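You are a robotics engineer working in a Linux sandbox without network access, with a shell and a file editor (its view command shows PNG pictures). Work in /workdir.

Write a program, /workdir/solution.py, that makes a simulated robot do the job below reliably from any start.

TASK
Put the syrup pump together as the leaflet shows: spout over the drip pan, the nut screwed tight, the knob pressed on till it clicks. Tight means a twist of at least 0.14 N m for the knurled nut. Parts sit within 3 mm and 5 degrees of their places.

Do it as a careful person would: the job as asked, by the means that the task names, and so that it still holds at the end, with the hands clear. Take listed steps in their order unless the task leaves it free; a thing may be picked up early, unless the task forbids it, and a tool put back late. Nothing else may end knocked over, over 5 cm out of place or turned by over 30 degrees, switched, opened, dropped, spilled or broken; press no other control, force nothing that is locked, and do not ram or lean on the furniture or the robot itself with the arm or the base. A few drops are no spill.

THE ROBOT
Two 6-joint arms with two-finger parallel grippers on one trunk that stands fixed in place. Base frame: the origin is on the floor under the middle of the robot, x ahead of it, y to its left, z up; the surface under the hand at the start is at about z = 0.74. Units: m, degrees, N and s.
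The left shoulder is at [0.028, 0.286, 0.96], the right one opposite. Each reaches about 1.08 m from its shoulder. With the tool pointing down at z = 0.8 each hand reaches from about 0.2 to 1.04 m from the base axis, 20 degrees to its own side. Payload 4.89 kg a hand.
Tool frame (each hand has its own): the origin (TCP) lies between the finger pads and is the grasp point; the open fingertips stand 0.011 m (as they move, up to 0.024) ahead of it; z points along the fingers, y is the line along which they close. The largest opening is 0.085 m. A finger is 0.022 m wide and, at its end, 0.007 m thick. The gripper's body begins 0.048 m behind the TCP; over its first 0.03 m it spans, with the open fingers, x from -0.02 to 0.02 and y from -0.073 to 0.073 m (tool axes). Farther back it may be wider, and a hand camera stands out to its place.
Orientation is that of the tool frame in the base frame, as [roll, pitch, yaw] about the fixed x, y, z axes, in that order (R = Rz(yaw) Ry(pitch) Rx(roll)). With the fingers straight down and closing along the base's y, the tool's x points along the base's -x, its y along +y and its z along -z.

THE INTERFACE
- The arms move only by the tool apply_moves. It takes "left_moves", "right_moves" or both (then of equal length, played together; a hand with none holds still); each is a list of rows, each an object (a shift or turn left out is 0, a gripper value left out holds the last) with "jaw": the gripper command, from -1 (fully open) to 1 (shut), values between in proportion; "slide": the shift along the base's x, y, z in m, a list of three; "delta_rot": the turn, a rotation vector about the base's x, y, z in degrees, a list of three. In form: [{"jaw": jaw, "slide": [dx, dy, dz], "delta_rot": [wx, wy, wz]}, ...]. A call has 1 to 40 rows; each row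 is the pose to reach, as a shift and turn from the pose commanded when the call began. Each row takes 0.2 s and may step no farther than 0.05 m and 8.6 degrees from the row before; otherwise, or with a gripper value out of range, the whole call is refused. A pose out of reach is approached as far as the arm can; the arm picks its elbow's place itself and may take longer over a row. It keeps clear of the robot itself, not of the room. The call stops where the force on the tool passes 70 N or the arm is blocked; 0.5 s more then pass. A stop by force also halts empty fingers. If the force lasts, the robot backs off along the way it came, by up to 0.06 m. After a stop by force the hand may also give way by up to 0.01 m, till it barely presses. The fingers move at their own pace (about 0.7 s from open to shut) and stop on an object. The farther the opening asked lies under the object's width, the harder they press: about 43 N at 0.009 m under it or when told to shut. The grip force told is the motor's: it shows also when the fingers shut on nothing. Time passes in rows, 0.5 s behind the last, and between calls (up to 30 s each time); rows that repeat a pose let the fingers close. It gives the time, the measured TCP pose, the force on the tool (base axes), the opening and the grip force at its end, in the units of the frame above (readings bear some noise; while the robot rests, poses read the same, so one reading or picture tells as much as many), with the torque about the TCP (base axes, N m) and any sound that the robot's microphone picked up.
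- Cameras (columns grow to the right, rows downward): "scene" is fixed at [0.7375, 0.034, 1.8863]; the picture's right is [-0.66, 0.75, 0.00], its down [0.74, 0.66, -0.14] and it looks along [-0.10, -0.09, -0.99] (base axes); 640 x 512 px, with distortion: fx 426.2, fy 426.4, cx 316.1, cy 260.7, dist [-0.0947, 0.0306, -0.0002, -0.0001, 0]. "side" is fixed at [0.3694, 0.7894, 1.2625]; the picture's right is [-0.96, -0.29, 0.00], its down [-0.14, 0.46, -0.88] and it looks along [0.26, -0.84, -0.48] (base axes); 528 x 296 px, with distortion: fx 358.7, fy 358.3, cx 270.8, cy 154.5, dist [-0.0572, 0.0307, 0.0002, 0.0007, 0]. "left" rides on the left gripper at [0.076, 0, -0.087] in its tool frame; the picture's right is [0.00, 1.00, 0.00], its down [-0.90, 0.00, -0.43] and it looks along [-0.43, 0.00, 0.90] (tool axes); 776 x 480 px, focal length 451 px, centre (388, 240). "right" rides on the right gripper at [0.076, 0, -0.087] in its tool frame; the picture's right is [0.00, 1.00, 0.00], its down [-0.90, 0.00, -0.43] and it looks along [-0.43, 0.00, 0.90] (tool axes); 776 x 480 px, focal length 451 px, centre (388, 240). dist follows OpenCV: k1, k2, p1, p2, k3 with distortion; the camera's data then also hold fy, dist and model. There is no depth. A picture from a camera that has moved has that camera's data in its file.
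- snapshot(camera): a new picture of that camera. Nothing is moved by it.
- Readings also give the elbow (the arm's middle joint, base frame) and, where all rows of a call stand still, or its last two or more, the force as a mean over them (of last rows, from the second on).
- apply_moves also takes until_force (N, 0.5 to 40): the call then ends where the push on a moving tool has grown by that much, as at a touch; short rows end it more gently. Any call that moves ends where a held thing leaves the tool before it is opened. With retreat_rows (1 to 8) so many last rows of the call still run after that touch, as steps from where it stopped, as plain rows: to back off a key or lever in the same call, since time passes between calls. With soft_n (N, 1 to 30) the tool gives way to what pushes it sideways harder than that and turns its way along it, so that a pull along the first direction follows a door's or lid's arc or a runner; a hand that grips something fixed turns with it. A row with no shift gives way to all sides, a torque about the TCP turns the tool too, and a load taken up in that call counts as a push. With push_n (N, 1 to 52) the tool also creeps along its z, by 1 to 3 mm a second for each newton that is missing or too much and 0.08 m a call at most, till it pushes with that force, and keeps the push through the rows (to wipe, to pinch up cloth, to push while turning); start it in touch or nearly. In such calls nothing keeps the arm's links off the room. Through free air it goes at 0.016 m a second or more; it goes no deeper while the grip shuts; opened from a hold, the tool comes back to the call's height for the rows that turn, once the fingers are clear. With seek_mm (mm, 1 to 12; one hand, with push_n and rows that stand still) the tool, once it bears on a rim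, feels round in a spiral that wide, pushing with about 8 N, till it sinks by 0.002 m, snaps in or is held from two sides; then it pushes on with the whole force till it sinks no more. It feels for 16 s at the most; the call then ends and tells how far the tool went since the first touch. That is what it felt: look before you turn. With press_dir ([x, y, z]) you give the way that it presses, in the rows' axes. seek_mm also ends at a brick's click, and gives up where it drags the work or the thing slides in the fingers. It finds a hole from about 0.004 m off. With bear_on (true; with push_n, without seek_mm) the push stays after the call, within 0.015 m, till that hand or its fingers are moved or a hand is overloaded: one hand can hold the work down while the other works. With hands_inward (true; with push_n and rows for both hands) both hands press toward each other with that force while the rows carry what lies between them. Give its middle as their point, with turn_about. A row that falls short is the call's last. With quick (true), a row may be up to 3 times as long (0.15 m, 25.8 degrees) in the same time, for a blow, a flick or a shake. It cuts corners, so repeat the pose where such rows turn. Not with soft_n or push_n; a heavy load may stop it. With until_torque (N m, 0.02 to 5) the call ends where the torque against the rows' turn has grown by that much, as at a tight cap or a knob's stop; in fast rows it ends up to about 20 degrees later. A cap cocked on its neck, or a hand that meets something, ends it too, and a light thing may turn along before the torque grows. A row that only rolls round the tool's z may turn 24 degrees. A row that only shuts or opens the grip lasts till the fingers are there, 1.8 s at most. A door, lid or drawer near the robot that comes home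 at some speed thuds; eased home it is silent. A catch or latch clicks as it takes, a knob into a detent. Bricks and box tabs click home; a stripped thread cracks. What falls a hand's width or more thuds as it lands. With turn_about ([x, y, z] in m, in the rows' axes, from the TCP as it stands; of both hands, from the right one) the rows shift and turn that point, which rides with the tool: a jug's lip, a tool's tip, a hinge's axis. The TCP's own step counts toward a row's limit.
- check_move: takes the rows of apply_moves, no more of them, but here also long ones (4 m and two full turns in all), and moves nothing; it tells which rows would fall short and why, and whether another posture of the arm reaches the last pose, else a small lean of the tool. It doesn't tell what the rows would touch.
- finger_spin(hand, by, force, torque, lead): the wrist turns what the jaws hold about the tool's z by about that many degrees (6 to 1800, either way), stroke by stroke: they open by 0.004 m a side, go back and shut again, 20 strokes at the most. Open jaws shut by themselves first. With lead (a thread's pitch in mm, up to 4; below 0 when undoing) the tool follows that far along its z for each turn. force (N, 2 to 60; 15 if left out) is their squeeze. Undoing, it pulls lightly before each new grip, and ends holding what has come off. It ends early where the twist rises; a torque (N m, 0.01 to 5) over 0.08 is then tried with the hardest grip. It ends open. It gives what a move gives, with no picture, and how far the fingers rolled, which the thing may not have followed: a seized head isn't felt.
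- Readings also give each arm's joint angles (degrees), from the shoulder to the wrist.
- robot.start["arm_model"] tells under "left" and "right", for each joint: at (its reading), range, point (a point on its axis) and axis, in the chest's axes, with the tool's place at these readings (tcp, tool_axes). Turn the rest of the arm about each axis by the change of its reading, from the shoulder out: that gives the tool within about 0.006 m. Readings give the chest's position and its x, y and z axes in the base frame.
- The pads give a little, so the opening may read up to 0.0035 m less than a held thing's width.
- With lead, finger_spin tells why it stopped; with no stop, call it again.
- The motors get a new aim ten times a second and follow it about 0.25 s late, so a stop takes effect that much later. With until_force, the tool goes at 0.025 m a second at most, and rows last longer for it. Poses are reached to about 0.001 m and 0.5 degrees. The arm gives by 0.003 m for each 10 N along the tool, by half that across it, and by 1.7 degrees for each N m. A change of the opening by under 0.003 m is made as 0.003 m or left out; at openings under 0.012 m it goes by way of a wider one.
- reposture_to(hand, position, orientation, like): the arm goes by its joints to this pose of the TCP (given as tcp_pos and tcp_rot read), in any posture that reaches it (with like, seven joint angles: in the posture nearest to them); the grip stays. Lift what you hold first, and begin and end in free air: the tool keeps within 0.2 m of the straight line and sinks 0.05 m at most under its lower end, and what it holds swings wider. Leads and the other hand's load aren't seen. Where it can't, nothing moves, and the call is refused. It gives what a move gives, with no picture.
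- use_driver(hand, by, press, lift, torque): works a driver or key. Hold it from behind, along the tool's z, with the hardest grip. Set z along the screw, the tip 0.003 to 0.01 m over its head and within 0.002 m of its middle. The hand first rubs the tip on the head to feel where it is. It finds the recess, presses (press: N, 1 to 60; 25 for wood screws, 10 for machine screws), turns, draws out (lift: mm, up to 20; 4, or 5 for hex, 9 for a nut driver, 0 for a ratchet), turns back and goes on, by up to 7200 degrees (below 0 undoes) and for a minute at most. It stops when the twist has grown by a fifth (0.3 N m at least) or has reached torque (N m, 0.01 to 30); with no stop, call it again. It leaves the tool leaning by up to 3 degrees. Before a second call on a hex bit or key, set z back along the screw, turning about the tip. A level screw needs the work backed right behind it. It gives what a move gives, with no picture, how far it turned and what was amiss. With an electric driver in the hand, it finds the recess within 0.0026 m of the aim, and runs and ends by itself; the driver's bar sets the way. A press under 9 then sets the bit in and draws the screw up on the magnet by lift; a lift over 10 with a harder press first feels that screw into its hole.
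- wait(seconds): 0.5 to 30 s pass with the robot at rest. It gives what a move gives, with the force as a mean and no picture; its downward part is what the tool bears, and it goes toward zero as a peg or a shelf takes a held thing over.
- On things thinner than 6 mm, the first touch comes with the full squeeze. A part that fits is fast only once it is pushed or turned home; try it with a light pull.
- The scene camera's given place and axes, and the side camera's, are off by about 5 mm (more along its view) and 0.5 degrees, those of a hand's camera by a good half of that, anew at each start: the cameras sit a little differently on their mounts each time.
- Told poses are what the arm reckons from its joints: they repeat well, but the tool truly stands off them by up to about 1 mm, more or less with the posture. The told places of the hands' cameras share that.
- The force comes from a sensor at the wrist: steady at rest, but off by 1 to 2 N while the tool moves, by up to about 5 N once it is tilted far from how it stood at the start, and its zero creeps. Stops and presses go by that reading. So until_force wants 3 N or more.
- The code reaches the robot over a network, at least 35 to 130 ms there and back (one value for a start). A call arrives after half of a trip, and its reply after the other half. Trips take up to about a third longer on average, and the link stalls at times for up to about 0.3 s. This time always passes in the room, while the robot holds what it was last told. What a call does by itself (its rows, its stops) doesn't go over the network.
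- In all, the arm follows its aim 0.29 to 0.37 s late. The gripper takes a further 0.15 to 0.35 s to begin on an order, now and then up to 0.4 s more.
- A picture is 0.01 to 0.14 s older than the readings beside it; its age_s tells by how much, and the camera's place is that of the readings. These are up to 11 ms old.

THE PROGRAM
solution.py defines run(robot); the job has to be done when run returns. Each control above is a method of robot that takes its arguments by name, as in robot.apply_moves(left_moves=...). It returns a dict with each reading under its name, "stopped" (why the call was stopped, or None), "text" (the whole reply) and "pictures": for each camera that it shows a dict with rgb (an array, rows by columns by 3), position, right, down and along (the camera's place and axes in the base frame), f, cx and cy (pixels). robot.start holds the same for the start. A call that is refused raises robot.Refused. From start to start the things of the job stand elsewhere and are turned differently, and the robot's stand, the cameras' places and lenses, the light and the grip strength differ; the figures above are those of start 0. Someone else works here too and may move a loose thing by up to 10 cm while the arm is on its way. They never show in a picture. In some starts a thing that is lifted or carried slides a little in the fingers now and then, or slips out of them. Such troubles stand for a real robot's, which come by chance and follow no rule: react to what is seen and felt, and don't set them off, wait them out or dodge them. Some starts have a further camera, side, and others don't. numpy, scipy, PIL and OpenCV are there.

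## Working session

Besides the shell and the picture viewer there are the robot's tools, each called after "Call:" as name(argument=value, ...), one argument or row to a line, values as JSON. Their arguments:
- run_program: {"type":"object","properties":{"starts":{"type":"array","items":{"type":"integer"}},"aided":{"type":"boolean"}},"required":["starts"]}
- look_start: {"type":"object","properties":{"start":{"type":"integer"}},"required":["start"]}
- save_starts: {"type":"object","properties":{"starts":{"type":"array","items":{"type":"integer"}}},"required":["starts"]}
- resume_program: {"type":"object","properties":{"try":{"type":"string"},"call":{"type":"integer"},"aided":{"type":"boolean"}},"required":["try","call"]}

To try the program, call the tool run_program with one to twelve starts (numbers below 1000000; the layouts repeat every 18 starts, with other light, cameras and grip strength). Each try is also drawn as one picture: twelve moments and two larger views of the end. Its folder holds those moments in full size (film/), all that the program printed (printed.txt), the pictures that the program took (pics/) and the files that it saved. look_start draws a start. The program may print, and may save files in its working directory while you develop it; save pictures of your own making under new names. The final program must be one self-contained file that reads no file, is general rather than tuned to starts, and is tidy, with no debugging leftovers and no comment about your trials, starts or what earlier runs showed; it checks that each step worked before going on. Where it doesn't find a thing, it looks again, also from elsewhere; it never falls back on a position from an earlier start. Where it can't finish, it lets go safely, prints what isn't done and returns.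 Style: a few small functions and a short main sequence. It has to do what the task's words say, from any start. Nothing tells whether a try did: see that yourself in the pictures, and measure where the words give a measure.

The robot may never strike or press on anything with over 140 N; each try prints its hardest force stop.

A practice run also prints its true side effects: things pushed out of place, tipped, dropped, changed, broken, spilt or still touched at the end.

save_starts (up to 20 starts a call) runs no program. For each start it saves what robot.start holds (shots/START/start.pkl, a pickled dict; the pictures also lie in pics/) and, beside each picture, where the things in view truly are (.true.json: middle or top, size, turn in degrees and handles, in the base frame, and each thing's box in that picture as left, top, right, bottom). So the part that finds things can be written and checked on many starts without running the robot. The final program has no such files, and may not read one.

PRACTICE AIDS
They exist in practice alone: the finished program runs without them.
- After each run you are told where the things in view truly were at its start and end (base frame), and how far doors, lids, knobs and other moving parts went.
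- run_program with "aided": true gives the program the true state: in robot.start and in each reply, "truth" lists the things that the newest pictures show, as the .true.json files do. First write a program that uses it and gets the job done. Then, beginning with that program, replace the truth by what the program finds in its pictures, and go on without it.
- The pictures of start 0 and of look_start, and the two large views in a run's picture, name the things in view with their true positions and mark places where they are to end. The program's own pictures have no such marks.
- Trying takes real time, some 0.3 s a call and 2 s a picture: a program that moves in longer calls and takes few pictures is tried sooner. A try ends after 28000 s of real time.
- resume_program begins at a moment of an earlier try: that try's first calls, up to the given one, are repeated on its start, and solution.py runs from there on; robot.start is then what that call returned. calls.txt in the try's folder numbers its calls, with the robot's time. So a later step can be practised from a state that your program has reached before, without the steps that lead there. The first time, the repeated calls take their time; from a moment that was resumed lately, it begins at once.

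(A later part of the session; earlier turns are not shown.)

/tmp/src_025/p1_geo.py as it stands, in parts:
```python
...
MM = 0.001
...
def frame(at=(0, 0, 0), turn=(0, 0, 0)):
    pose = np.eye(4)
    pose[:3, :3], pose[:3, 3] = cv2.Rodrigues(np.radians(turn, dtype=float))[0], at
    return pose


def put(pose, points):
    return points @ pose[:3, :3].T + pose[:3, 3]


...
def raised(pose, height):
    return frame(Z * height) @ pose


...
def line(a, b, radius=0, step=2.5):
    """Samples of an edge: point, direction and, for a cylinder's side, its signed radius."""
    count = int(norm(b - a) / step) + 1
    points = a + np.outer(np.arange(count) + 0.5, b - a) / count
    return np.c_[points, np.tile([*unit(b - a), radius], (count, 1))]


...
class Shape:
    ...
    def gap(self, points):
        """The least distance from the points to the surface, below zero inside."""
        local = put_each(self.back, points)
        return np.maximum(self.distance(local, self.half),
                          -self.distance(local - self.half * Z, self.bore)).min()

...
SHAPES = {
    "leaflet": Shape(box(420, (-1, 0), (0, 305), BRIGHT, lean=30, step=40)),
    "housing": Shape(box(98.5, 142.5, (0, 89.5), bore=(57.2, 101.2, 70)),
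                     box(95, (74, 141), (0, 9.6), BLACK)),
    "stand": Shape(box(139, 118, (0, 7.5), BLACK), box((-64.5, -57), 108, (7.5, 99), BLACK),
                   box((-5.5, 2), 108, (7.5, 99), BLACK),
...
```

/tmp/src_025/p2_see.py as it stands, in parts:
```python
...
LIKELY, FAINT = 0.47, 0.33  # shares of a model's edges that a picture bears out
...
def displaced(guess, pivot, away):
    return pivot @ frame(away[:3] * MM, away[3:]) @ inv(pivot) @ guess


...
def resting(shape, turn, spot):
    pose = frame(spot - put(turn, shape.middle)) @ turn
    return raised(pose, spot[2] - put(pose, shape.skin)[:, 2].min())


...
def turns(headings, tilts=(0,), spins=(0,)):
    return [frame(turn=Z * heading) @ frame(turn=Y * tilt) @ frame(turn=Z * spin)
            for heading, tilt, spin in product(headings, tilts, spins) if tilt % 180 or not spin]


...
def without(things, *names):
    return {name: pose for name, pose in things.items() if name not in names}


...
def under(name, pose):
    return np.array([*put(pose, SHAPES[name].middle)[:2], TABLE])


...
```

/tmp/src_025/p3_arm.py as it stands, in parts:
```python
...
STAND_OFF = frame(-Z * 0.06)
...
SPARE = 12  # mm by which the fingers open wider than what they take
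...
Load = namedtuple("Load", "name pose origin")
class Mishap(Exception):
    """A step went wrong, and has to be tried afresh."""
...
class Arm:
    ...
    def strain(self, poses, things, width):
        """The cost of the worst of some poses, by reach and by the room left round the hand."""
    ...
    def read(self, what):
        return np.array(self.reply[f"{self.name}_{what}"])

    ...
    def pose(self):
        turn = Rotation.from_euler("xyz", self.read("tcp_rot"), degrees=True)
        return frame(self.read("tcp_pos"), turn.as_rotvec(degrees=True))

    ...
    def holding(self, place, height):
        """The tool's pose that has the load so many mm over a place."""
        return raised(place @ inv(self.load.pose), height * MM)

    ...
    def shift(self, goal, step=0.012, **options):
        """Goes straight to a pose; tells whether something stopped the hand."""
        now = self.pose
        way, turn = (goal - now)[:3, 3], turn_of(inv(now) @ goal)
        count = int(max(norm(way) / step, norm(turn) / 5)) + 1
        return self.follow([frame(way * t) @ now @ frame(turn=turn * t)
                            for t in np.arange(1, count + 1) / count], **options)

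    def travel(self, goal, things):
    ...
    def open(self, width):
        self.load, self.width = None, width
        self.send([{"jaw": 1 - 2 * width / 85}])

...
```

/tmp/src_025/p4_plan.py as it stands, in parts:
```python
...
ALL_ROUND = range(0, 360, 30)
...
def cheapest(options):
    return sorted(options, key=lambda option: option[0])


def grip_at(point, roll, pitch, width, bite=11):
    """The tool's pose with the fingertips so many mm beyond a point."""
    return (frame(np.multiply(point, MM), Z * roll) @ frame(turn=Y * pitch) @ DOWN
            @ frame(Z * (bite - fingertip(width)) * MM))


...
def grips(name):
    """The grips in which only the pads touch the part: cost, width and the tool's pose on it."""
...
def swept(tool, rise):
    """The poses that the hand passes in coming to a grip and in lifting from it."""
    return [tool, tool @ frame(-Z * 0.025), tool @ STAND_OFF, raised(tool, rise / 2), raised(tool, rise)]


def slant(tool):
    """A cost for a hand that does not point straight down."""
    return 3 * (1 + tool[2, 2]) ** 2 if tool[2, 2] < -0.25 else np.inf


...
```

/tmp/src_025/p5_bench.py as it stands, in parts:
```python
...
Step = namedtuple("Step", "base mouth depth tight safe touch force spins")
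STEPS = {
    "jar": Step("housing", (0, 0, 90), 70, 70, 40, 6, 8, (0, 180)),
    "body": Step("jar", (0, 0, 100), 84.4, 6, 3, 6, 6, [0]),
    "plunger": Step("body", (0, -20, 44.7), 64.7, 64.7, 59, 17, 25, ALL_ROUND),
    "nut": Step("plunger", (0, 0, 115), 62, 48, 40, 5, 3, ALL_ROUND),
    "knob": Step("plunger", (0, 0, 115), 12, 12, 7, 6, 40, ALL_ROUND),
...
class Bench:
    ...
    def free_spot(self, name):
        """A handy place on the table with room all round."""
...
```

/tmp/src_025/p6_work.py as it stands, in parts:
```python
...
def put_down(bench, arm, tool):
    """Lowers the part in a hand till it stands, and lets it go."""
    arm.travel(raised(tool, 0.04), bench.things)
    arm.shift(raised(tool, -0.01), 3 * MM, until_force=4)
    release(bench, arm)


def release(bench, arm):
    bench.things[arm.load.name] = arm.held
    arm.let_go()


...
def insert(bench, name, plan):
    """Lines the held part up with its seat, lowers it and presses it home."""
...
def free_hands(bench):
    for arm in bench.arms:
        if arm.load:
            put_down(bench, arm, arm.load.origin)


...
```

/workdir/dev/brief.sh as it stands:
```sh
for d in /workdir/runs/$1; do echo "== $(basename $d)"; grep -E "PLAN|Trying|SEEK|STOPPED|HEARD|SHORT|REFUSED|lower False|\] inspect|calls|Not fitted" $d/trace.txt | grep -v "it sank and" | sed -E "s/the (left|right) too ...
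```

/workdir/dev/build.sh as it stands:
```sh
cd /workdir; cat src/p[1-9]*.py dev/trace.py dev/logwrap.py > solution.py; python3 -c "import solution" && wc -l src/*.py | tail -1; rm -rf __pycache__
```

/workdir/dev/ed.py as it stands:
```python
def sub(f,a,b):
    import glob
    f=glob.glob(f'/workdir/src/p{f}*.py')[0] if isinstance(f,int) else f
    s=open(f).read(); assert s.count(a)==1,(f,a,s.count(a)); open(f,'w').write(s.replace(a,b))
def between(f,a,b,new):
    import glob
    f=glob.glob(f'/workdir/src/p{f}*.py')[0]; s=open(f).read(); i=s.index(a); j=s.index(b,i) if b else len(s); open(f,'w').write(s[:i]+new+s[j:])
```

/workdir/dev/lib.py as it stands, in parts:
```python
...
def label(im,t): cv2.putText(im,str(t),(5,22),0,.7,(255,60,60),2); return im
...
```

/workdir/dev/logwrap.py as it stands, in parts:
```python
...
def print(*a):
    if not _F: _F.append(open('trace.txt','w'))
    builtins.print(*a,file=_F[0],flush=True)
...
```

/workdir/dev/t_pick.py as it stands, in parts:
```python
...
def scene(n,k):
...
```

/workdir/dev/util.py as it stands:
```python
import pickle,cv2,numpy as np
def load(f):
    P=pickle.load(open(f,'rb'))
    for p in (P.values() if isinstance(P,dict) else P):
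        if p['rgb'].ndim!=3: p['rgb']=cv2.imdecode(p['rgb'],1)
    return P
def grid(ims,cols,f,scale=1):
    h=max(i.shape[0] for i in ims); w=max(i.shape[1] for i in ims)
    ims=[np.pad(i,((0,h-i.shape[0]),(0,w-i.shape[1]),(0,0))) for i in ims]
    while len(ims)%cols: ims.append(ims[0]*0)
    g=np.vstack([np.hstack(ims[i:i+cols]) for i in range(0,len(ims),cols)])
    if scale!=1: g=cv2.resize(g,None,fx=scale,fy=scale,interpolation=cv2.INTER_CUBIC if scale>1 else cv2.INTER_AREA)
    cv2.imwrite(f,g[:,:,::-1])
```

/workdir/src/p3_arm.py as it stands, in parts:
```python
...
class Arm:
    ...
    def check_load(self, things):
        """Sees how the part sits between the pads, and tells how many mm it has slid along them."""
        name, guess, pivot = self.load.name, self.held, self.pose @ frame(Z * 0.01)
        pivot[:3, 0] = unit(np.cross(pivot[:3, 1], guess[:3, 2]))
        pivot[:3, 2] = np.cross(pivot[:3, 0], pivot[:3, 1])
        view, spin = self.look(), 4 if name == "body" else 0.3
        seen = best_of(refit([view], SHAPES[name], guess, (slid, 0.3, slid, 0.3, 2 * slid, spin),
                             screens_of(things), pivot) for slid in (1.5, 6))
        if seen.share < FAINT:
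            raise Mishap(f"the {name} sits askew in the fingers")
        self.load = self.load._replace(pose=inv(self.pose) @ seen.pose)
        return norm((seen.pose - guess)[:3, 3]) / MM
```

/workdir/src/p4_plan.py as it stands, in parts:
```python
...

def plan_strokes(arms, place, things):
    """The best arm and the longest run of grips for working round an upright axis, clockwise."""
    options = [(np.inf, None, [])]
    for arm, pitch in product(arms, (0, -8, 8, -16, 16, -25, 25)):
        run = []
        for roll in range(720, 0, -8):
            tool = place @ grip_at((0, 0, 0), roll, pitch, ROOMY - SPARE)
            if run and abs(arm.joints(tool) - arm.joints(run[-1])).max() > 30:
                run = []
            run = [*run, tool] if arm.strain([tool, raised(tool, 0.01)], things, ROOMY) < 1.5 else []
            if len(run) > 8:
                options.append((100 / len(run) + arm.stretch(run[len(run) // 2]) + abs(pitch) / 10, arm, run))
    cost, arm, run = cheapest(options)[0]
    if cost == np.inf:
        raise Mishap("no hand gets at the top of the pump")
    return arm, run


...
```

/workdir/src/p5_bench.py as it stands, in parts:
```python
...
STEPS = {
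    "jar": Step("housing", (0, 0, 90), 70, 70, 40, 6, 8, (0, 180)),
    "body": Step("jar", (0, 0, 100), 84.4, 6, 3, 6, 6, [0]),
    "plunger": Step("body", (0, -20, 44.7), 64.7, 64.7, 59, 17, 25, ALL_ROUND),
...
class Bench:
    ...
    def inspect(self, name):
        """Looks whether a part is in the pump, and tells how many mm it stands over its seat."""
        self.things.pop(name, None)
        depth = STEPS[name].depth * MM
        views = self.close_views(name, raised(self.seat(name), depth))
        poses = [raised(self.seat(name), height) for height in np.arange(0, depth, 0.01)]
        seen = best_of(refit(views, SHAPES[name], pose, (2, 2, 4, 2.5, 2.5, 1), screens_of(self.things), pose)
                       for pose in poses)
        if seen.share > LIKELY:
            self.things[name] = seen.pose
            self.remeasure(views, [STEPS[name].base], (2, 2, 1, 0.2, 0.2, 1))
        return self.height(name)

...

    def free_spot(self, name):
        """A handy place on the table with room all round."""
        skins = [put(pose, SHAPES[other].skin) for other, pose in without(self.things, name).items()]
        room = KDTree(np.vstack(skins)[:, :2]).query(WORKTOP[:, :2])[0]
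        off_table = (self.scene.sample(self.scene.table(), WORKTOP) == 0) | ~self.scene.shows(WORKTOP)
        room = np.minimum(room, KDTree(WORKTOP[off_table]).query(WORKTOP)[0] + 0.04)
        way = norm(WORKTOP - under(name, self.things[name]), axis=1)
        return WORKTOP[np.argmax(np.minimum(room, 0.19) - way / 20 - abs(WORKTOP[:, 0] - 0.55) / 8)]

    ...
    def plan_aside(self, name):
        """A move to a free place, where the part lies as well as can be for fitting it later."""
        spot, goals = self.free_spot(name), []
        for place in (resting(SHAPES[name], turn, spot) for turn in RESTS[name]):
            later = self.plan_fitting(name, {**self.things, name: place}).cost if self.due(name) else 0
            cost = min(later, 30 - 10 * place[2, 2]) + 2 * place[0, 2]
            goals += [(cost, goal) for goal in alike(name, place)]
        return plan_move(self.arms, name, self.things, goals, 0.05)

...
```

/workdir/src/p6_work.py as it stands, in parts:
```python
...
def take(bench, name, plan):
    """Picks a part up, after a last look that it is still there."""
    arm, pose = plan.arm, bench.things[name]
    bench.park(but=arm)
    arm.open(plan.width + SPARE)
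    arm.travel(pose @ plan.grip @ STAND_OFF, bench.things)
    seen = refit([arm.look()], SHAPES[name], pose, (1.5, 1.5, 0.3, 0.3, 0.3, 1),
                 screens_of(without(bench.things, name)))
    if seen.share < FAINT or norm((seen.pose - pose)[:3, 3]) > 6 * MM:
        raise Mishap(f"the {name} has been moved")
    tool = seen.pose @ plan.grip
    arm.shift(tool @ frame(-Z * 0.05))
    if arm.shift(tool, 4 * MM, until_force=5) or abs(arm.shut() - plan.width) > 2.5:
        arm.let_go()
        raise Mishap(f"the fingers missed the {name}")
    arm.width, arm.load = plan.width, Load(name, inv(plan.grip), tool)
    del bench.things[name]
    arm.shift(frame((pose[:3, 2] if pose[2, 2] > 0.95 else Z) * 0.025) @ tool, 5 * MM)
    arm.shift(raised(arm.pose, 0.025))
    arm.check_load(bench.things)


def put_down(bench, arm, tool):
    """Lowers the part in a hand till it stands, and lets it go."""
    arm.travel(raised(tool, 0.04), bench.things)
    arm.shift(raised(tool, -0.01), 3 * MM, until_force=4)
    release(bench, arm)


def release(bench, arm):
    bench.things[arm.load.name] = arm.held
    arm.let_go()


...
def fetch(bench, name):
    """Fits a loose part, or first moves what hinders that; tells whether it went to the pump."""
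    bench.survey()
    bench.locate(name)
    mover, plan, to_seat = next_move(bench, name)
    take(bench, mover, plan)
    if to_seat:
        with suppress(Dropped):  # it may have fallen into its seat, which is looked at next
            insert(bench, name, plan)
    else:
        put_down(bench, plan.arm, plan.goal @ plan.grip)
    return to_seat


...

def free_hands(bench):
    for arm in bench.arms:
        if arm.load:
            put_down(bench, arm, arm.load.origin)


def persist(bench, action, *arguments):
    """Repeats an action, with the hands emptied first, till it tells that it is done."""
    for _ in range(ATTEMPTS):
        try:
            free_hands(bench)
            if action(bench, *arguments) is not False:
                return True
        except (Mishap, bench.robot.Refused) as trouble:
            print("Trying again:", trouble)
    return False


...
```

```bash
cd /workdir; cat dev/t_drop.py dev/t_pick.py dev/lib.py dev/moved.py dev/calls.py; df -h /workdir /tmp | cat
```

```text
"""random dropped poses: can the planner recover?"""
exec(open('/workdir/dev/lib.py').read())
class R: pass
FALLS={'jar':[(0,0),(90,0),(90,90),(180,0)],'body':[(79,0),(79,180)],'plunger':[(90,0)],'nut':[(0,0),(180,0),(90,0)],'knob':[(0,0),(58,0),(180,0)]}
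tl=lambda T:np.degrees(np.arccos(np.clip(T[2,2],-1,1)))
def job(a):
    n,k=a; rng=np.random.default_rng(k); i=I[k%len(I)]
    r=R(); r.start=pickle.load(open(f'shots/{i}/start.pkl','rb')); b=Bench(r); b.things=pickle.load(open(f'dev/th{i}.pkl','rb')); b.fitted=['housing']
    b.scene=View(snaps(loadlog([x for x in glob.glob('runs/01[23]_*') if int(x[-2:])%18==i][0][5:]))[2][3]); b.locate=lambda n:None
    for m in STEPS:
        if m==n: break
        b.things[m]=b.seat(m); b.fitted.append(m)
    p0,p1=under(n,b.things[n]),under(n,b.seat(n)); tilt,spin=FALLS[n][k%len(FALLS[n])]
    while 1:
        spot=p0+(p1-p0)*rng.uniform(0,1)+np.r_[rng.normal(size=2)*.06,0]
        T=resting(SHAPES[n],turns([rng.uniform(0,360)],[tilt],[spin])[0],spot)
        if gap(put(T,SHAPES[n].skin),without(b.things,n))<0: T=raised(T,.0098)
        if min(gap(put(raised(T,h),SHAPES[n].skin),without(b.things,n)) for h in np.arange(0,.3,.01))>0: break
    b.things[n]=T; o=f'{n} k{k} L{i} tilt {tilt}/{spin} at {(spot[:2]*1000).round()} gap {gap(put(T,SHAPES[n].skin),without(b.things,n))*1000:.0f}:'; t=time.time(); ok=False
    for _ in range(5):
        try: m,p,s=next_move(b,n)
        except Mishap: o+=' NONE'; break
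        o+=f" [{m if m!=n else ''} {p.cost:.0f} {p.arm.name[0]} w{p.width} lean {180-tl(b.things[m]@p.grip):.0f}/{180-tl(p.goal@p.grip):.0f} -> {'SEAT' if s else round(tl(p.goal))}]"
        if s: ok=True; break
        T=p.goal; t2=round(tl(T))
        if m in('nut','knob','plunger'):
            if m=='knob' and 58<t2<90: t2=58
            T=resting(SHAPES[m],turns([np.degrees(np.arctan2(T[1,2],T[0,2]))*(t2%180>0)],[t2])[0],under(m,T))
        b.things[m]=T
    print(('ok  ' if ok else 'FAIL'),o,f'{time.time()-t:.0f}s',flush=True); return ok
I=[int(f[6:-4]) for f in sorted(glob.glob('dev/th*.pkl'))][:13]
for n in sys.argv[1].split(','):
    t=time.time(); print(n,len(grips(n)),'grips',round(time.time()-t),'s',flush=True)
    K=range(int(sys.argv[2])) if len(sys.argv)==3 else map(int,sys.argv[3:])
    r=Pool(2).map(job,[(n,k) for k in K],1); print(n,sum(r),'/',len(r),flush=True)
"""random dropped poses: is there any pick? draws the ones without"""
exec(open('/workdir/dev/lib.py').read())
class R: pass
FALLS={'jar':[(0,0),(90,0),(90,90),(180,0)],'body':[(79,0),(79,180)],'plunger':[(90,0)],'nut':[(0,0),(180,0),(90,0)],'knob':[(0,0),(58,0),(180,0)]}
I=[int(f[6:-4]) for f in sorted(glob.glob('dev/th*.pkl'))][:13]
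r=R(); r.start=pickle.load(open(f'shots/0/start.pkl','rb')); b=Bench(r)
def scene(n,k):
    rng=np.random.default_rng(k); i=I[k%len(I)]; b.things=pickle.load(open(f'dev/th{i}.pkl','rb')); b.fitted=['housing']
    for m in STEPS:
        if m==n: break
        b.things[m]=b.seat(m); b.fitted.append(m)
    p0,p1=under(n,b.things[n]),under(n,b.seat(n)); tilt,spin=FALLS[n][k%len(FALLS[n])]
    b.things={m:b.things[m] for m in ['leaflet','stand']+b.fitted}
    while 1:
        spot=p0+(p1-p0)*rng.uniform(0,1)+np.r_[rng.normal(size=2)*.06,0]
        T=resting(SHAPES[n],turns([rng.uniform(0,360)],[tilt],[spin])[0],spot)
        if gap(put(T,SHAPES[n].skin),b.things)<0: T=raised(T,.0098)
        if min(gap(put(raised(T,h),SHAPES[n].skin),b.things) for h in np.arange(0,.3,.01))>0: return T,dict(b.things),tilt
def job(a):
    n,k=a; T,th,tilt=scene(n,k)
    for c,w,g in cheapest(grips(n)):
        if slant(T@g)<np.inf and any(arm.strain(swept(T@g,.05),th,w+SPARE)<np.inf for arm in b.arms): return None
    im=np.zeros((300,300,3),np.uint8); c=put(T,SHAPES[n].middle)
    for m,p in {**th,n:T}.items():
        for q in put(p,SHAPES[m].edges[:,:3]): cv2.circle(im,(int(150-(q[1]-c[1])*900),int(150-(q[0]-c[0])*900)),1,(255,80,80) if m==n else (int(80+min(175,(q[2]-.74)*1200)),)*3,-1)
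    return label(im,f'{k} t{tilt} x{c[0]:.2f}')
exec(os.environ.get('MOD',''))
ims=[]
for n in sys.argv[1].split(','):
    grips(n); r=[x for x in Pool(2).map(job,[(n,k) for k in range(int(sys.argv[2]))],1) if x is not None]; print(n,len(grips(n)),'fails',len(r),flush=True); ims+=r
grid(ims,7,'pics/a.png')
import sys,glob,time,json,os; sys.path.insert(0,'/workdir/dev')
from util import *
for _f in sorted(glob.glob('/workdir/src/p[1-9]*.py')): exec(compile(open(_f).read(),_f,'exec'))
np.set_printoptions(suppress=True,precision=3,linewidth=170)
def draw(view,items,crop=None,size=600):
    P=[view.outline(s,T)[1] for s,T in items]
    if crop is None: lo=np.zeros(2,int); hi=np.array(view.rgb.shape[1::-1])
    else:
        a=np.vstack(P); lo=np.maximum(a.min(0)-crop,0).astype(int); hi=(a.max(0)+crop).astype(int)
    s=size/max(hi-lo); im=cv2.resize(view.rgb[lo[1]:hi[1],lo[0]:hi[0]],None,fx=s,fy=s,interpolation=2)
    for k,p in enumerate(P):
        for u in p: cv2.circle(im,tuple(int(c) for c in np.round(((u-lo+.5)*s-.5)*16)),10,[(0,255,0),(255,0,255),(0,255,255),(255,255,0)][k%4],-1,cv2.LINE_AA,4)
    return im
def label(im,t): cv2.putText(im,str(t),(5,22),0,.7,(255,60,60),2); return im
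def truth(i): return {t['name']:t for t in json.load(open(glob.glob(f'/workdir/shots/{i%18}/pics/*scene*.true.json')[0]))['things']}
def desc(T): return f"{np.round(T[:3,3]*1000,1)} yaw {np.degrees(np.arctan2(T[1,0],T[0,0])):.1f} tilt {np.degrees(np.arccos(np.clip(T[2,2],-1,1))):.1f}"
NAMES={'jar':'syrup jar','body':'pump body','plunger':'plunger','nut':'knurled nut','knob':'pump knob','stand':'pump stand'}
def loadlog(run):
    d=glob.glob(f'/workdir/runs/{run}')[0]; L=pickle.load(open(d+'/log.pkl','rb'))
    for l in L:
        for p in l[2]['pictures'].values(): p['rgb']=cv2.imdecode(p['rgb'],1)
    return L
def snaps(L): return [(i,l[3],n,p) for i,l in enumerate(L) if l[0]=='snapshot' for n,p in l[2]['pictures'].items()]
def tool_of(r,h):
    return frame(r[h+'_tcp_pos'],Rotation.from_euler('xyz',r[h+'_tcp_rot'],degrees=True).as_rotvec(degrees=True))
def six(T): return np.r_[T[:3,3]*1000,turn_of(T)].round(2)
def logged(runs,name,pick=lambda tag,nv:True):
    """(run, call, tag, views, pose, guess, share, truth) of logged fits"""
    for run in sorted(sum([glob.glob('/workdir/runs/'+r) for r in runs],[])):
        if not os.path.exists(run+'/fits.pkl'): continue
        L=pickle.load(open(run+'/log.pkl','rb')); F=pickle.load(open(run+'/fits.pkl','rb'))
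        for (n,calls),sc,sh,T,poses,g in F:
            if n==name and pick(L[calls[-1]][3],len(calls)):
                V=[]
                for c,p in zip(calls,poses):
                    (h,pic),=L[c][2]['pictures'].items(); v=View(dict(pic,rgb=cv2.imdecode(pic['rgb'],1))); v.pose=p
                    r=L[c-1][2]; v.tool=tool_of(r,h); v.screens.append((hand_shape(round(r[h+'_gripper_width']*1000),False),v.tool,.0015)); V.append(v)
                tr={t['name']:t for t in L[calls[-1]][2].get('truth') or []}.get(NAMES.get(n))
                yield os.path.basename(run),calls[-1],L[calls[-1]][3],V,T,g,sh,tr
def views(d,n):
    L=loadlog(d); S=snaps(L); M={h:mount_error(View(L[0][2]['pictures'][h]),tool_of(L[0][2],h)) for h in('left','right')}; V=[]
    for i,t,h,p in S:
        if t==n: w=View(p,M[h]); w.screens.append((hand_shape(85,False),tool_of(L[i-1][2],h),.0015)); V.append(w)
    return V
OLD=[os.path.basename(d) for d in sorted(glob.glob('/workdir/runs/01[23]_*'))]
from multiprocessing import Pool
"""when did things move while not held?"""
import sys,pickle,glob,numpy as np
for d in sorted(sum([glob.glob('/workdir/runs/'+a) for a in sys.argv[1:]],[])):
    L=pickle.load(open(d+'/log.pkl','rb')); last={}; o=[]
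    for i,l in enumerate(L):
        for t in l[2].get('truth') or []:
            n=t['name']; c=np.array(t['centre'])
            if n in last and np.linalg.norm(c-last[n][1])>.0025:
                r=next(x[2] for x in L[i::-1] if 'left_tcp_pos' in x[2])
                held=any(r[h+'_finger_force']>10 and np.linalg.norm(c-r[h+'_tcp_pos'])<.1 for h in('left','right'))
                if not held or 'stand' in n: o.append(f"{n.split()[-1]} {last[n][0]}-{i}({l[3].strip()}) {((c-last[n][1])*1000).round().astype(int)}")
            last[n]=(i,c)
    print(d[-12:],'; '.join(o))
import sys,pickle,glob,numpy as np
from scipy.spatial.transform import Rotation as R
np.set_printoptions(suppress=True,linewidth=200)
L=pickle.load(open(glob.glob(f'/workdir/runs/{sys.argv[1]}')[0]+'/log.pkl','rb'))
N={'jar':'syrup jar','body':'pump body','plunger':'plunger','nut':'knurled nut','knob':'pump knob','stand':'pump stand'}[sys.argv[2]]
h='left'
for i in range(int(sys.argv[3]),min(len(L),int(sys.argv[4])+1)):
    n,k,o,tag=L[i]
    if n!='apply_moves': 
        if n=='snapshot': print(i,'snap')
        continue
    h='left' if 'left_moves' in k else 'right'; t={x['name']:x for x in o.get('truth') or []}.get(N)
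    r=R.from_euler('xyz',o[h+'_tcp_rot'],degrees=True); p=np.array(o[h+'_tcp_pos'])
    print(i,o['clock'],h[0],len(k[h+'_moves']),'tcp',(p*1000).round(1),o[h+'_tcp_rot'],'F',o[h+'_ft_force'],'w',round(o[h+'_gripper_width']*1000,1),round(o[h+'_finger_force']),*((np.array(t['centre'])*1000,t['yaw'],t['tilt'],'in',(r.inv().apply(t['centre']-p)*1000).round()) if t else ()),'STOP' if o['stopped'] else '',o.get('heard',''))
Filesystem      Size  Used Avail Use% Mounted on
/dev/vda        252G  3.2G   78G   4% /
/dev/vda        252G  3.2G   78G   4% /
```

```bash
cd /workdir; cat > /tmp/e.py <<'EOF'
import sys; sys.path.insert(0,'/workdir/dev')
from ed import *
sub(5,'Step("housing", (0, 0, 90)','Step("housing", (0, 0, 91)')
sub(5,'84.4, 6, 3, 6, 6, [0]','84.4, 6, 5, 6, 6, [0]')
sub(5,'''        depth = STEPS[name].depth * MM
        views''','''        depth, lean = STEPS[name].depth * MM, 2.5 if name == "plunger" else 0.5
        views''')
sub(5,'(2, 2, 4, 2.5, 2.5, 1)','(2, 2, 4, lean, lean, 1)')
sub(6,'Load(name, inv(plan.grip), tool)','Load(name, inv(plan.grip), seen.pose)')
sub(6,'''    arm.shift(frame((pose[:3, 2] if pose[2, 2] > 0.95 else Z) * 0.025) @ tool, 5 * MM)
    arm.shift(raised(arm.pose, 0.025))
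''','''    if name == "plunger" and pose[2, 2] > 0.95:  # leaning, it would jam in its socket
        lean = np.degrees(np.cross(pose[:3, 2], Z))
        arm.shift(displaced(tool, frame(put(pose, Z * 0.01)), np.r_[0, 0, 1, lean]), 3 * MM)
    arm.shift(raised(arm.pose, 0.05), 5 * MM)
''')
between(6,'def put_down','def release','''def put_down(bench, arm, place):
    """Lowers the part in a hand till it stands, and lets it go."""
    arm.travel(arm.holding(place, 100), bench.things)
    arm.shift(arm.holding(place, -30), 4 * MM, until_force=4)
    release(bench, arm)


''')
between(6,'def free_hands','def persist','''def free_hands(bench):
    """Puts a part that is still in a hand back where it was, or else on a free spot."""
    for arm in (arm for arm in bench.arms if arm.load):
        name, _, place = arm.load
        if place is None or arm.strain(swept(arm.holding(place, 0), 0.1), bench.things, arm.width + SPARE) == np.inf:
            place = resting(SHAPES[name], arm.held, bench.free_spot(name, arm.held))
        put_down(bench, arm, place)


''')
sub(6,'put_down(bench, plan.arm, plan.goal @ plan.grip)','put_down(bench, plan.arm, plan.goal)')
sub(3,'''        if seen.share < FAINT:
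            raise Mishap(f"the {name} sits askew''','''        if seen.share < FAINT:
            self.load = self.load._replace(origin=None)
            raise Mishap(f"the {name} sits askew''')
sub(5,'def free_spot(self, name):\n        """A handy place on the table with room all round."""\n        skins = [put(pose, SHAPES[other].skin) for other, pose in','def free_spot(self, name, pose):\n        """A handy place on the table with room all round."""\n        skins = [put(place, SHAPES[other].skin) for other, place in')
sub(5,'under(name, self.things[name]), axis=1)','under(name, pose), axis=1)')
sub(5,'self.free_spot(name), []','self.free_spot(name, self.things[name]), []')
EOF
python3 /tmp/e.py; sh dev/build.sh; sh dev/brief.sh '025_*' | grep -E "==|Trying|ASIDE|calls"
```

```text
 1260 total
== 025_start56
calls 373 pictures 63 clock 775.6 cpu 225
== 025_start57
Trying again: the body left the fingers
Trying again: the nut left the fingers
calls 406 pictures 71 clock 882.8 cpu 279
== 025_start58
calls 371 pictures 63 clock 768.5 cpu 227
== 025_start59
calls 413 pictures 65 clock 848.2 cpu 240
== 025_start60
Trying again: the body left the fingers
Trying again: the body left the fingers
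calls 429 pictures 78 clock 924.7 cpu 278
== 025_start62
Trying again: the body does not go in
calls 548 pictures 93 clock 1109.5 cpu 285
== 025_start63
calls 370 pictures 63 clock 785.0 cpu 233
== 025_start64
calls 380 pictures 63 clock 768.1 cpu 230
== 025_start67
Trying again: the jar has been moved
calls 376 pictures 67 clock 801.2 cpu 239
== 025_start68
calls 376 pictures 63 clock 792.4 cpu 224
== 025_start70
Trying again: the fingers missed the nut
calls 388 pictures 67 clock 795.5 cpu 235
== 025_start71
calls 369 pictures 63 clock 775.8 cpu 262
```

```bash
cd /workdir; python3 dev/moved.py '024*' '025*' | cut -c1-420
```

```text
/024_start37 stand 158-159() [4 1 6]; stand 159-160() [ 6 -6 16]; plunger 162-163(sight) [ -3 -35 -41]; stand 162-163(sight) [  3 -30 -23]; nut 288-289() [-1 -1 -3]
/024_start41 stand 161-162() [3 1 0]
/024_start43 nut 367-368() [-1  0 -3]; knob 431-432(sight) [186  17 -46]; knob 432-433(inspect knob) [-55   2   0]; knob 490-491() [1 3 0]
/024_start47 nut 272-273() [ 3  0 -3]
/024_start48 nut 280-281() [ 1  0 -3]
/024_start51 jar 61-62() [ 52 -25   0]; knob 542-543(sight) [126 246 -49]
/025_start56 
/025_start57 nut 295-296() [ 1  1 -3]
/025_start58 nut 260-261() [ 1 -1 -3]
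/025_start59 nut 307-308() [ 0 -2 -3]
/025_start60 plunger 199-200(sight) [108 173 -44]; plunger 200-201(sight) [ -4  -1 -13]; nut 322-323() [ 0 -1 -3]
/025_start62 stand 97-98() [3 2 0]; stand 217-218() [3 7 0]; plunger 301-302(sight) [ 34 294 -53]; plunger 302-303(sight) [ 10  35 -52]; nut 442-443() [ 0  1 -3]
/025_start63 nut 260-261() [ 0 -2 -3]
/025_start64 
/025_start67 jar 27-28() [-64  10   0]
/025_start68 nut 260-261() [-1  0 -3]
/025_start70 nut 220-221() [ 23 -50   0]; nut 221-222() [ 15 -33   0]
/025_start71 
```

```bash
cd /workdir; cat > /tmp/e.py <<'EOF'
import sys; sys.path.insert(0,'/workdir/dev')
from ed import *
sub(4,'def plan_strokes','''def plan_shove(arms, name, things):
    """The best arm, with its first and last pose, for pushing a part into the open with shut fingers."""
    skin, others, options = put(things[name], SHAPES[name].skin), without(things, name), []
    foot = np.array([*put(things[name], SHAPES[name].middle)[:2], skin[:, 2].min() + 6 * MM])
    for way, far in product([turn[:3, 0] for turn in turns(range(0, 360, 10))], (0.06, 0.1, 0.15)):
        rooms = [gap(skin + way * gone, others) for gone in np.linspace(0, far, 12)]
        if min(rooms) > min(rooms[0], 0) - 5 * MM:
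            behind = foot + way * (((skin - foot) @ way).min() - 0.02)
            open_air = min(gap(skin + way * far + Z * 0.02, others, 0.05), 0.02)
            for tool in (grip_at(behind / MM, roll, 0, 0, 0) for roll in ALL_ROUND):
                for lean in turns([0]) + [frame(turn=turn[:3, 0] * 25) for turn in turns(range(0, 360, 45))]:
                    start = frame(behind) @ lean @ frame(-behind) @ tool
                    options.append((10 * far - 200 * open_air + 20 * slant(start), start, way * far))
    best = (np.inf, None, None, None)
    for (cost, start, way), arm in product(cheapest(options), arms):
        if cost < best[0] - 1:
            poses = [frame(way * share) @ start for share in np.linspace(0, 1, 6)]
            best = cheapest([best, (cost + arm.strain([*poses, start @ STAND_OFF], others, 0), arm, start, poses[-1])])[0]
    return best[1:]


def plan_strokes''')
EOF
python3 /tmp/e.py
cat > dev/t_shove.py <<'EOF'
"""drops without a pick: does shoving help?"""
src=open('/workdir/dev/t_pick.py').read(); exec(src[:src.index('def job')])
def pick(n,T,th): return any(slant(T@g)<np.inf and any(arm.strain(swept(T@g,.05),th,w+SPARE)<np.inf for arm in b.arms) for c,w,g in cheapest(grips(n)))
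def job(a):
    n,k=a; T,th,tilt=scene(n,k)
    if pick(n,T,th): return None
    im=np.zeros((300,300,3),np.uint8); c=put(T,SHAPES[n].middle); px=lambda q:(int(150-(q[1]-c[1])*800),int(150-(q[0]-c[0])*800))
    for m,p in {**th,n:T}.items():
        for q in put(p,SHAPES[m].edges[:,:3]): cv2.circle(im,px(q),1,(255,80,80) if m==n else (int(80+min(175,(q[2]-.74)*1200)),)*3,-1)
    ok=0; t=time.time()
    for j in (1,2,3):
        arm,s,e=plan_shove(b.arms,n,{**th,n:T})
        if not arm: break
        cv2.arrowedLine(im,px(put(s,Z*.024)),px(put(e,Z*.024)),(0,255,0),1); cv2.line(im,px(put(s,np.array([0,-.013,.024]))),px(put(s,np.array([0,.013,.024]))),(255,255,0),2); cv2.line(im,px(put(s,Z*.024)),px(put(s,-Z*.1)),(0,255,255),1)
        T=frame((e-s)[:3,3])@T
        if pick(n,T,th): ok=j; break
    print(n,k,ok,round(time.time()-t),'s',flush=True)
    return label(im,f'{k} t{tilt} x{c[0]:.2f} ok{ok}')
ims=[]
for n in sys.argv[1].split(','):
    grips(n); ims+=[x for x in Pool(2).map(job,[(n,k) for k in range(int(sys.argv[2]))],1) if x is not None]
grid(ims,6,'pics/a.png')
EOF
time OMP_NUM_THREADS=1 OPENBLAS_NUM_THREADS=1 python3 dev/t_shove.py knob,nut,plunger 70 | tr '\n' ';'
```

```text
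knob 4 1 9 s;knob 10 0 61 s;knob 5 0 77 s;knob 35 0 24 s;knob 31 0 29 s;knob 67 1 3 s;knob 69 0 40 s;nut 5 1 18 s;nut 21 1 4 s;nut 14 1 25 s;nut 64 0 32 s;plunger 1 2 10 s;plunger 24 1 4 s;plunger 20 0 48 s;plunger 35 0 20 s;plunger 33 0 63 s;plunger 36 1 7 s;plunger 42 1 13 s;plunger 39 0 53 s;plunger 47 0 45 s;plunger 51 1 11 s;plunger 57 0 27 s;plunger 68 1 4 s;plunger 60 0 42 s;
real	7m18.722s
user	12m49.649s
sys	0m0.633s
```

View /workdir/pics/a.png

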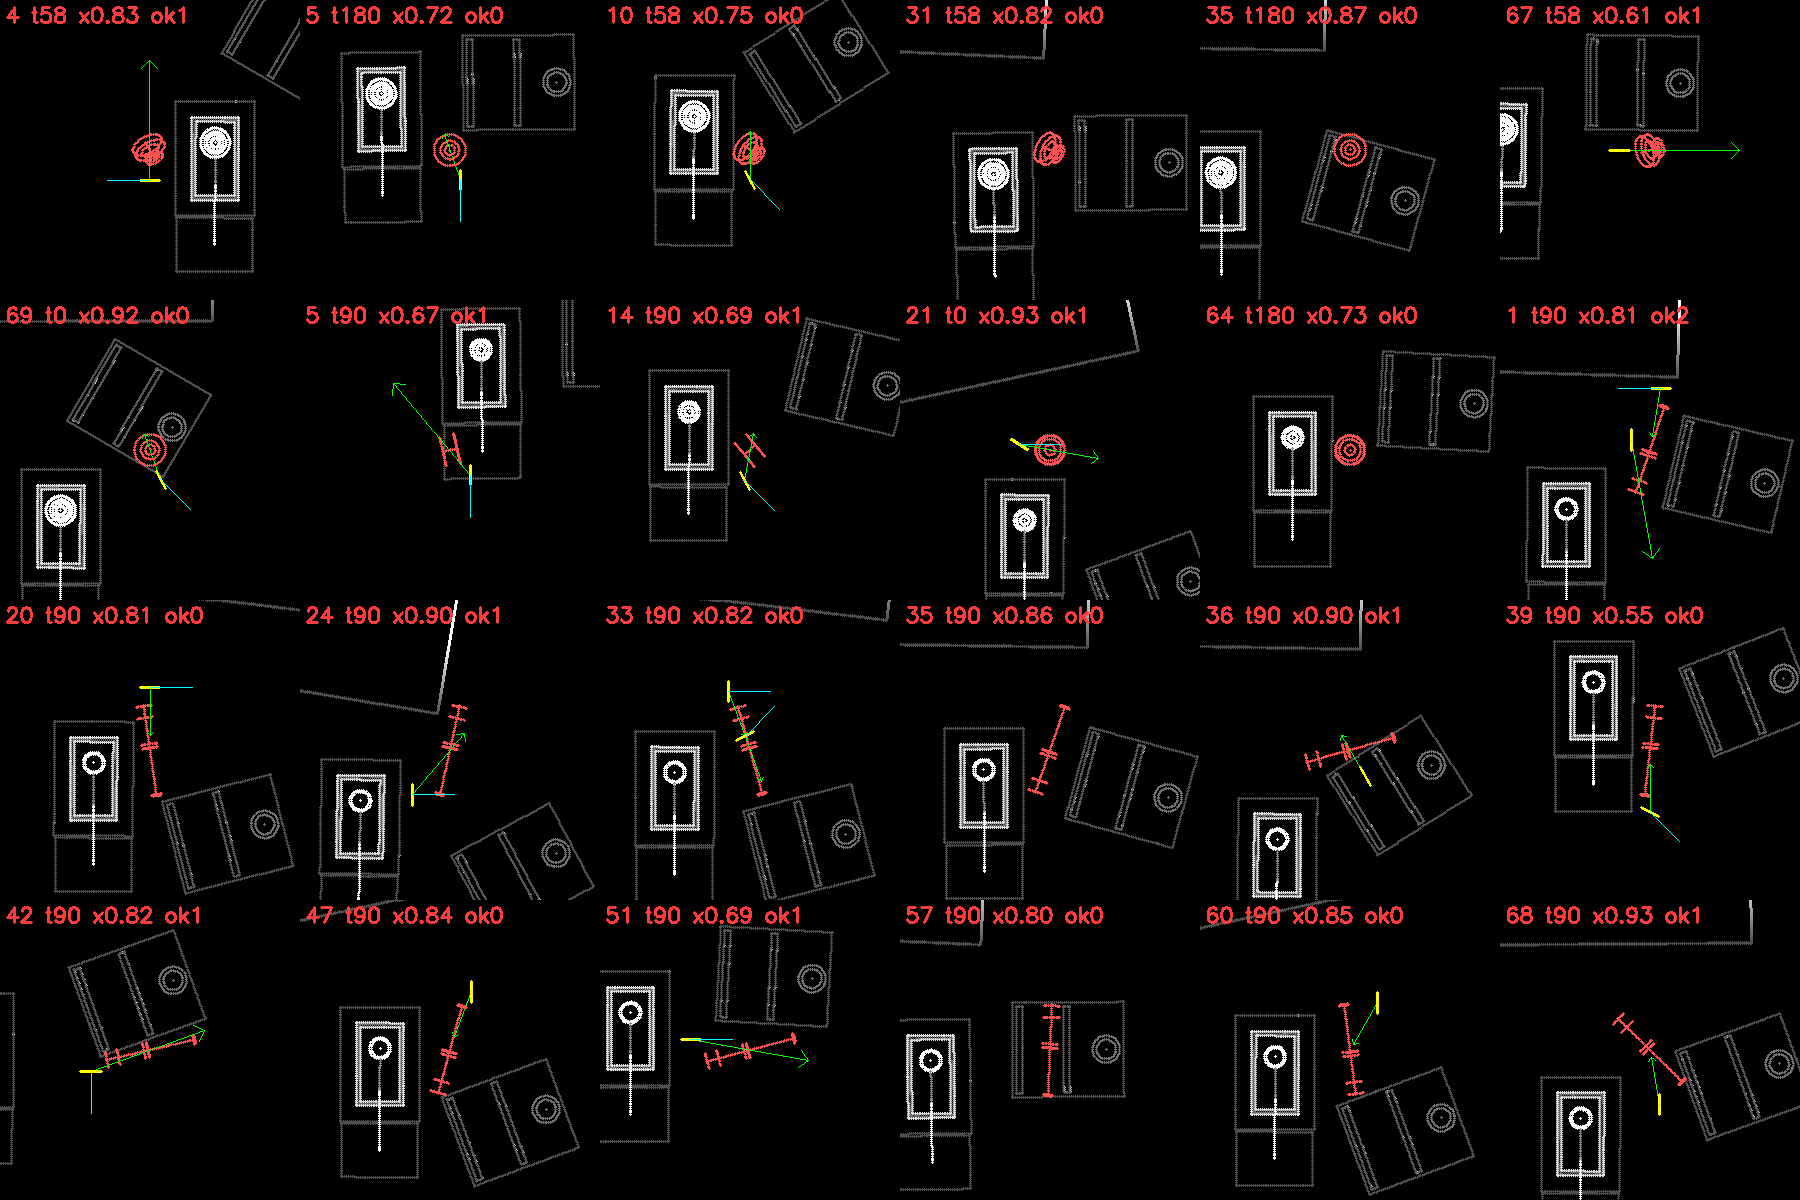

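```bash
cd /workdir; export OMP_NUM_THREADS=1 OPENBLAS_NUM_THREADS=1; time MOD='
_s=scene
def scene(n,k):
    T,th,t=_s(n,k)
    if put(T,SHAPES[n].skin)[:,2].min()<.745: th.pop("stand")
    return T,th,t
' python3 dev/t_pick.py knob,nut,plunger 150
```

```text
knob 936 fails 10
nut 1872 fails 4
plunger 3144 fails 18
real	1m50.009s
user	3m18.176s
sys	0m0.681s
```

View /workdir/pics/a.png

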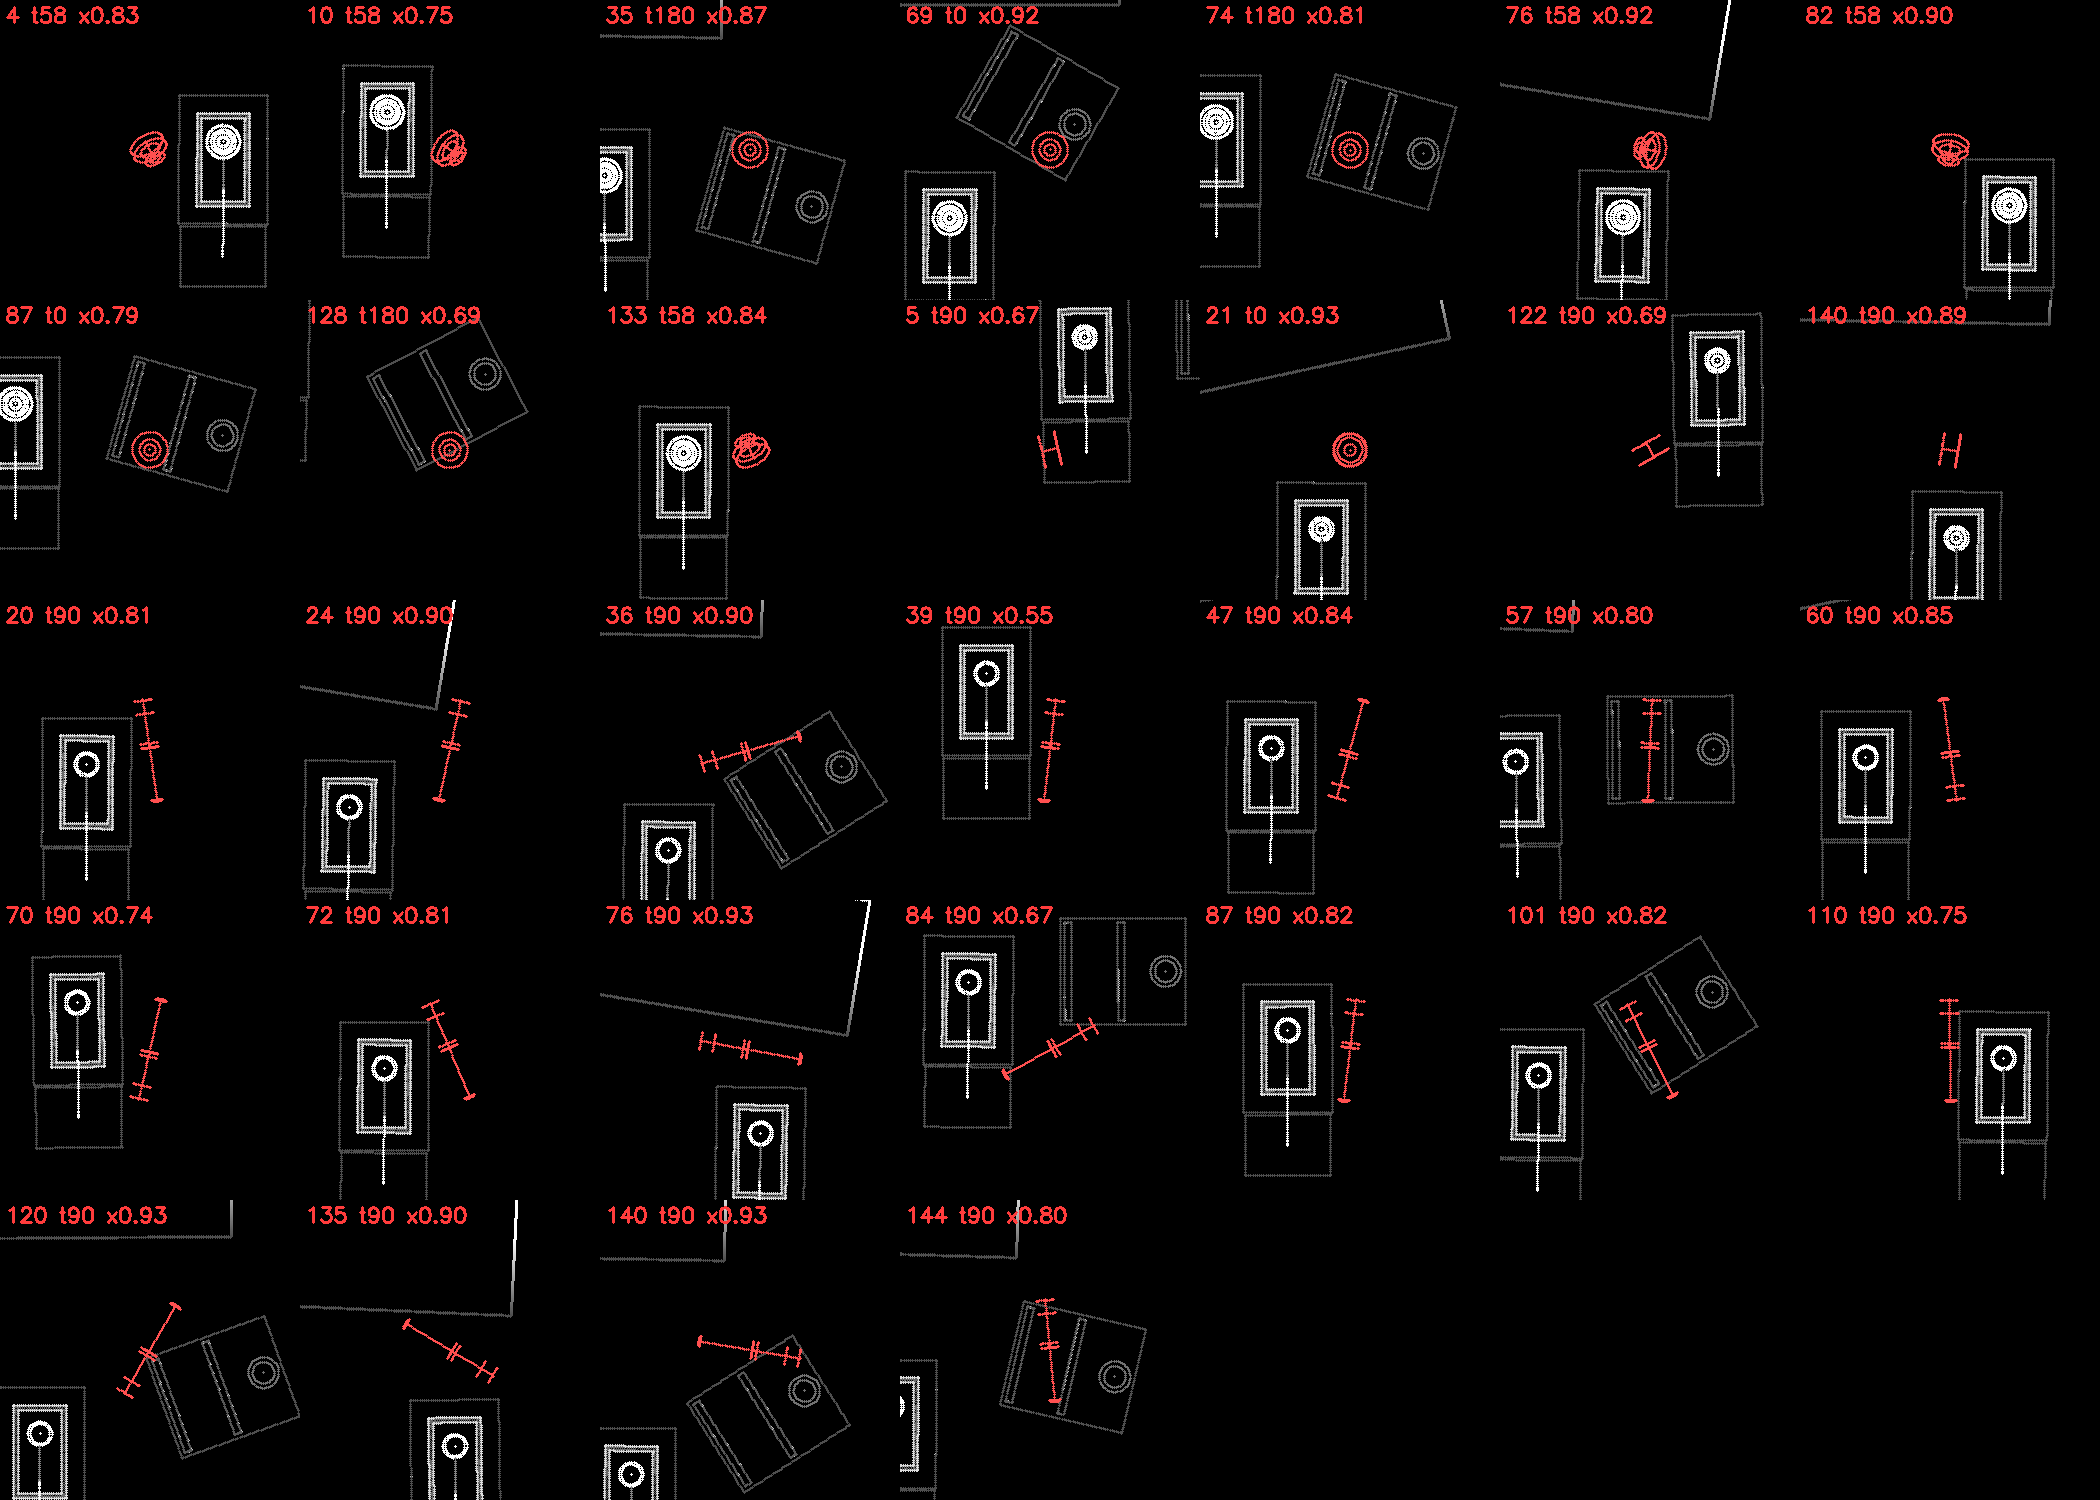

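```bash
cd /workdir; export OMP_NUM_THREADS=1 OPENBLAS_NUM_THREADS=1; M='
for n in ("plunger","nut","knob"): HOLDS[n]=[(w,p,range(0,360,15),c) for w,p,_,c in HOLDS[n]]
HOLDS["plunger"].append((19,(0,0,52.5),range(0,360,15),3))
'; time MOD="$M" python3 dev/t_pick.py knob,nut,plunger 150;  time MOD="$M"'
_s=scene
def scene(n,k):
    T,th,t=_s(n,k)
    if put(T,SHAPES[n].skin)[:,2].min()<.745: th.pop("stand")
    return T,th,t
' python3 dev/t_pick.py knob,nut,plunger 150
```

```text
knob 1872 fails 15
nut 3744 fails 6
plunger 8040 fails 16
knob 1872 fails 9
nut 3744 fails 4
plunger 8040 fails 9
real	4m20.101s
user	7m52.663s
sys	0m0.617s

real	3m19.581s
user	6m2.830s
sys	0m0.651s
```

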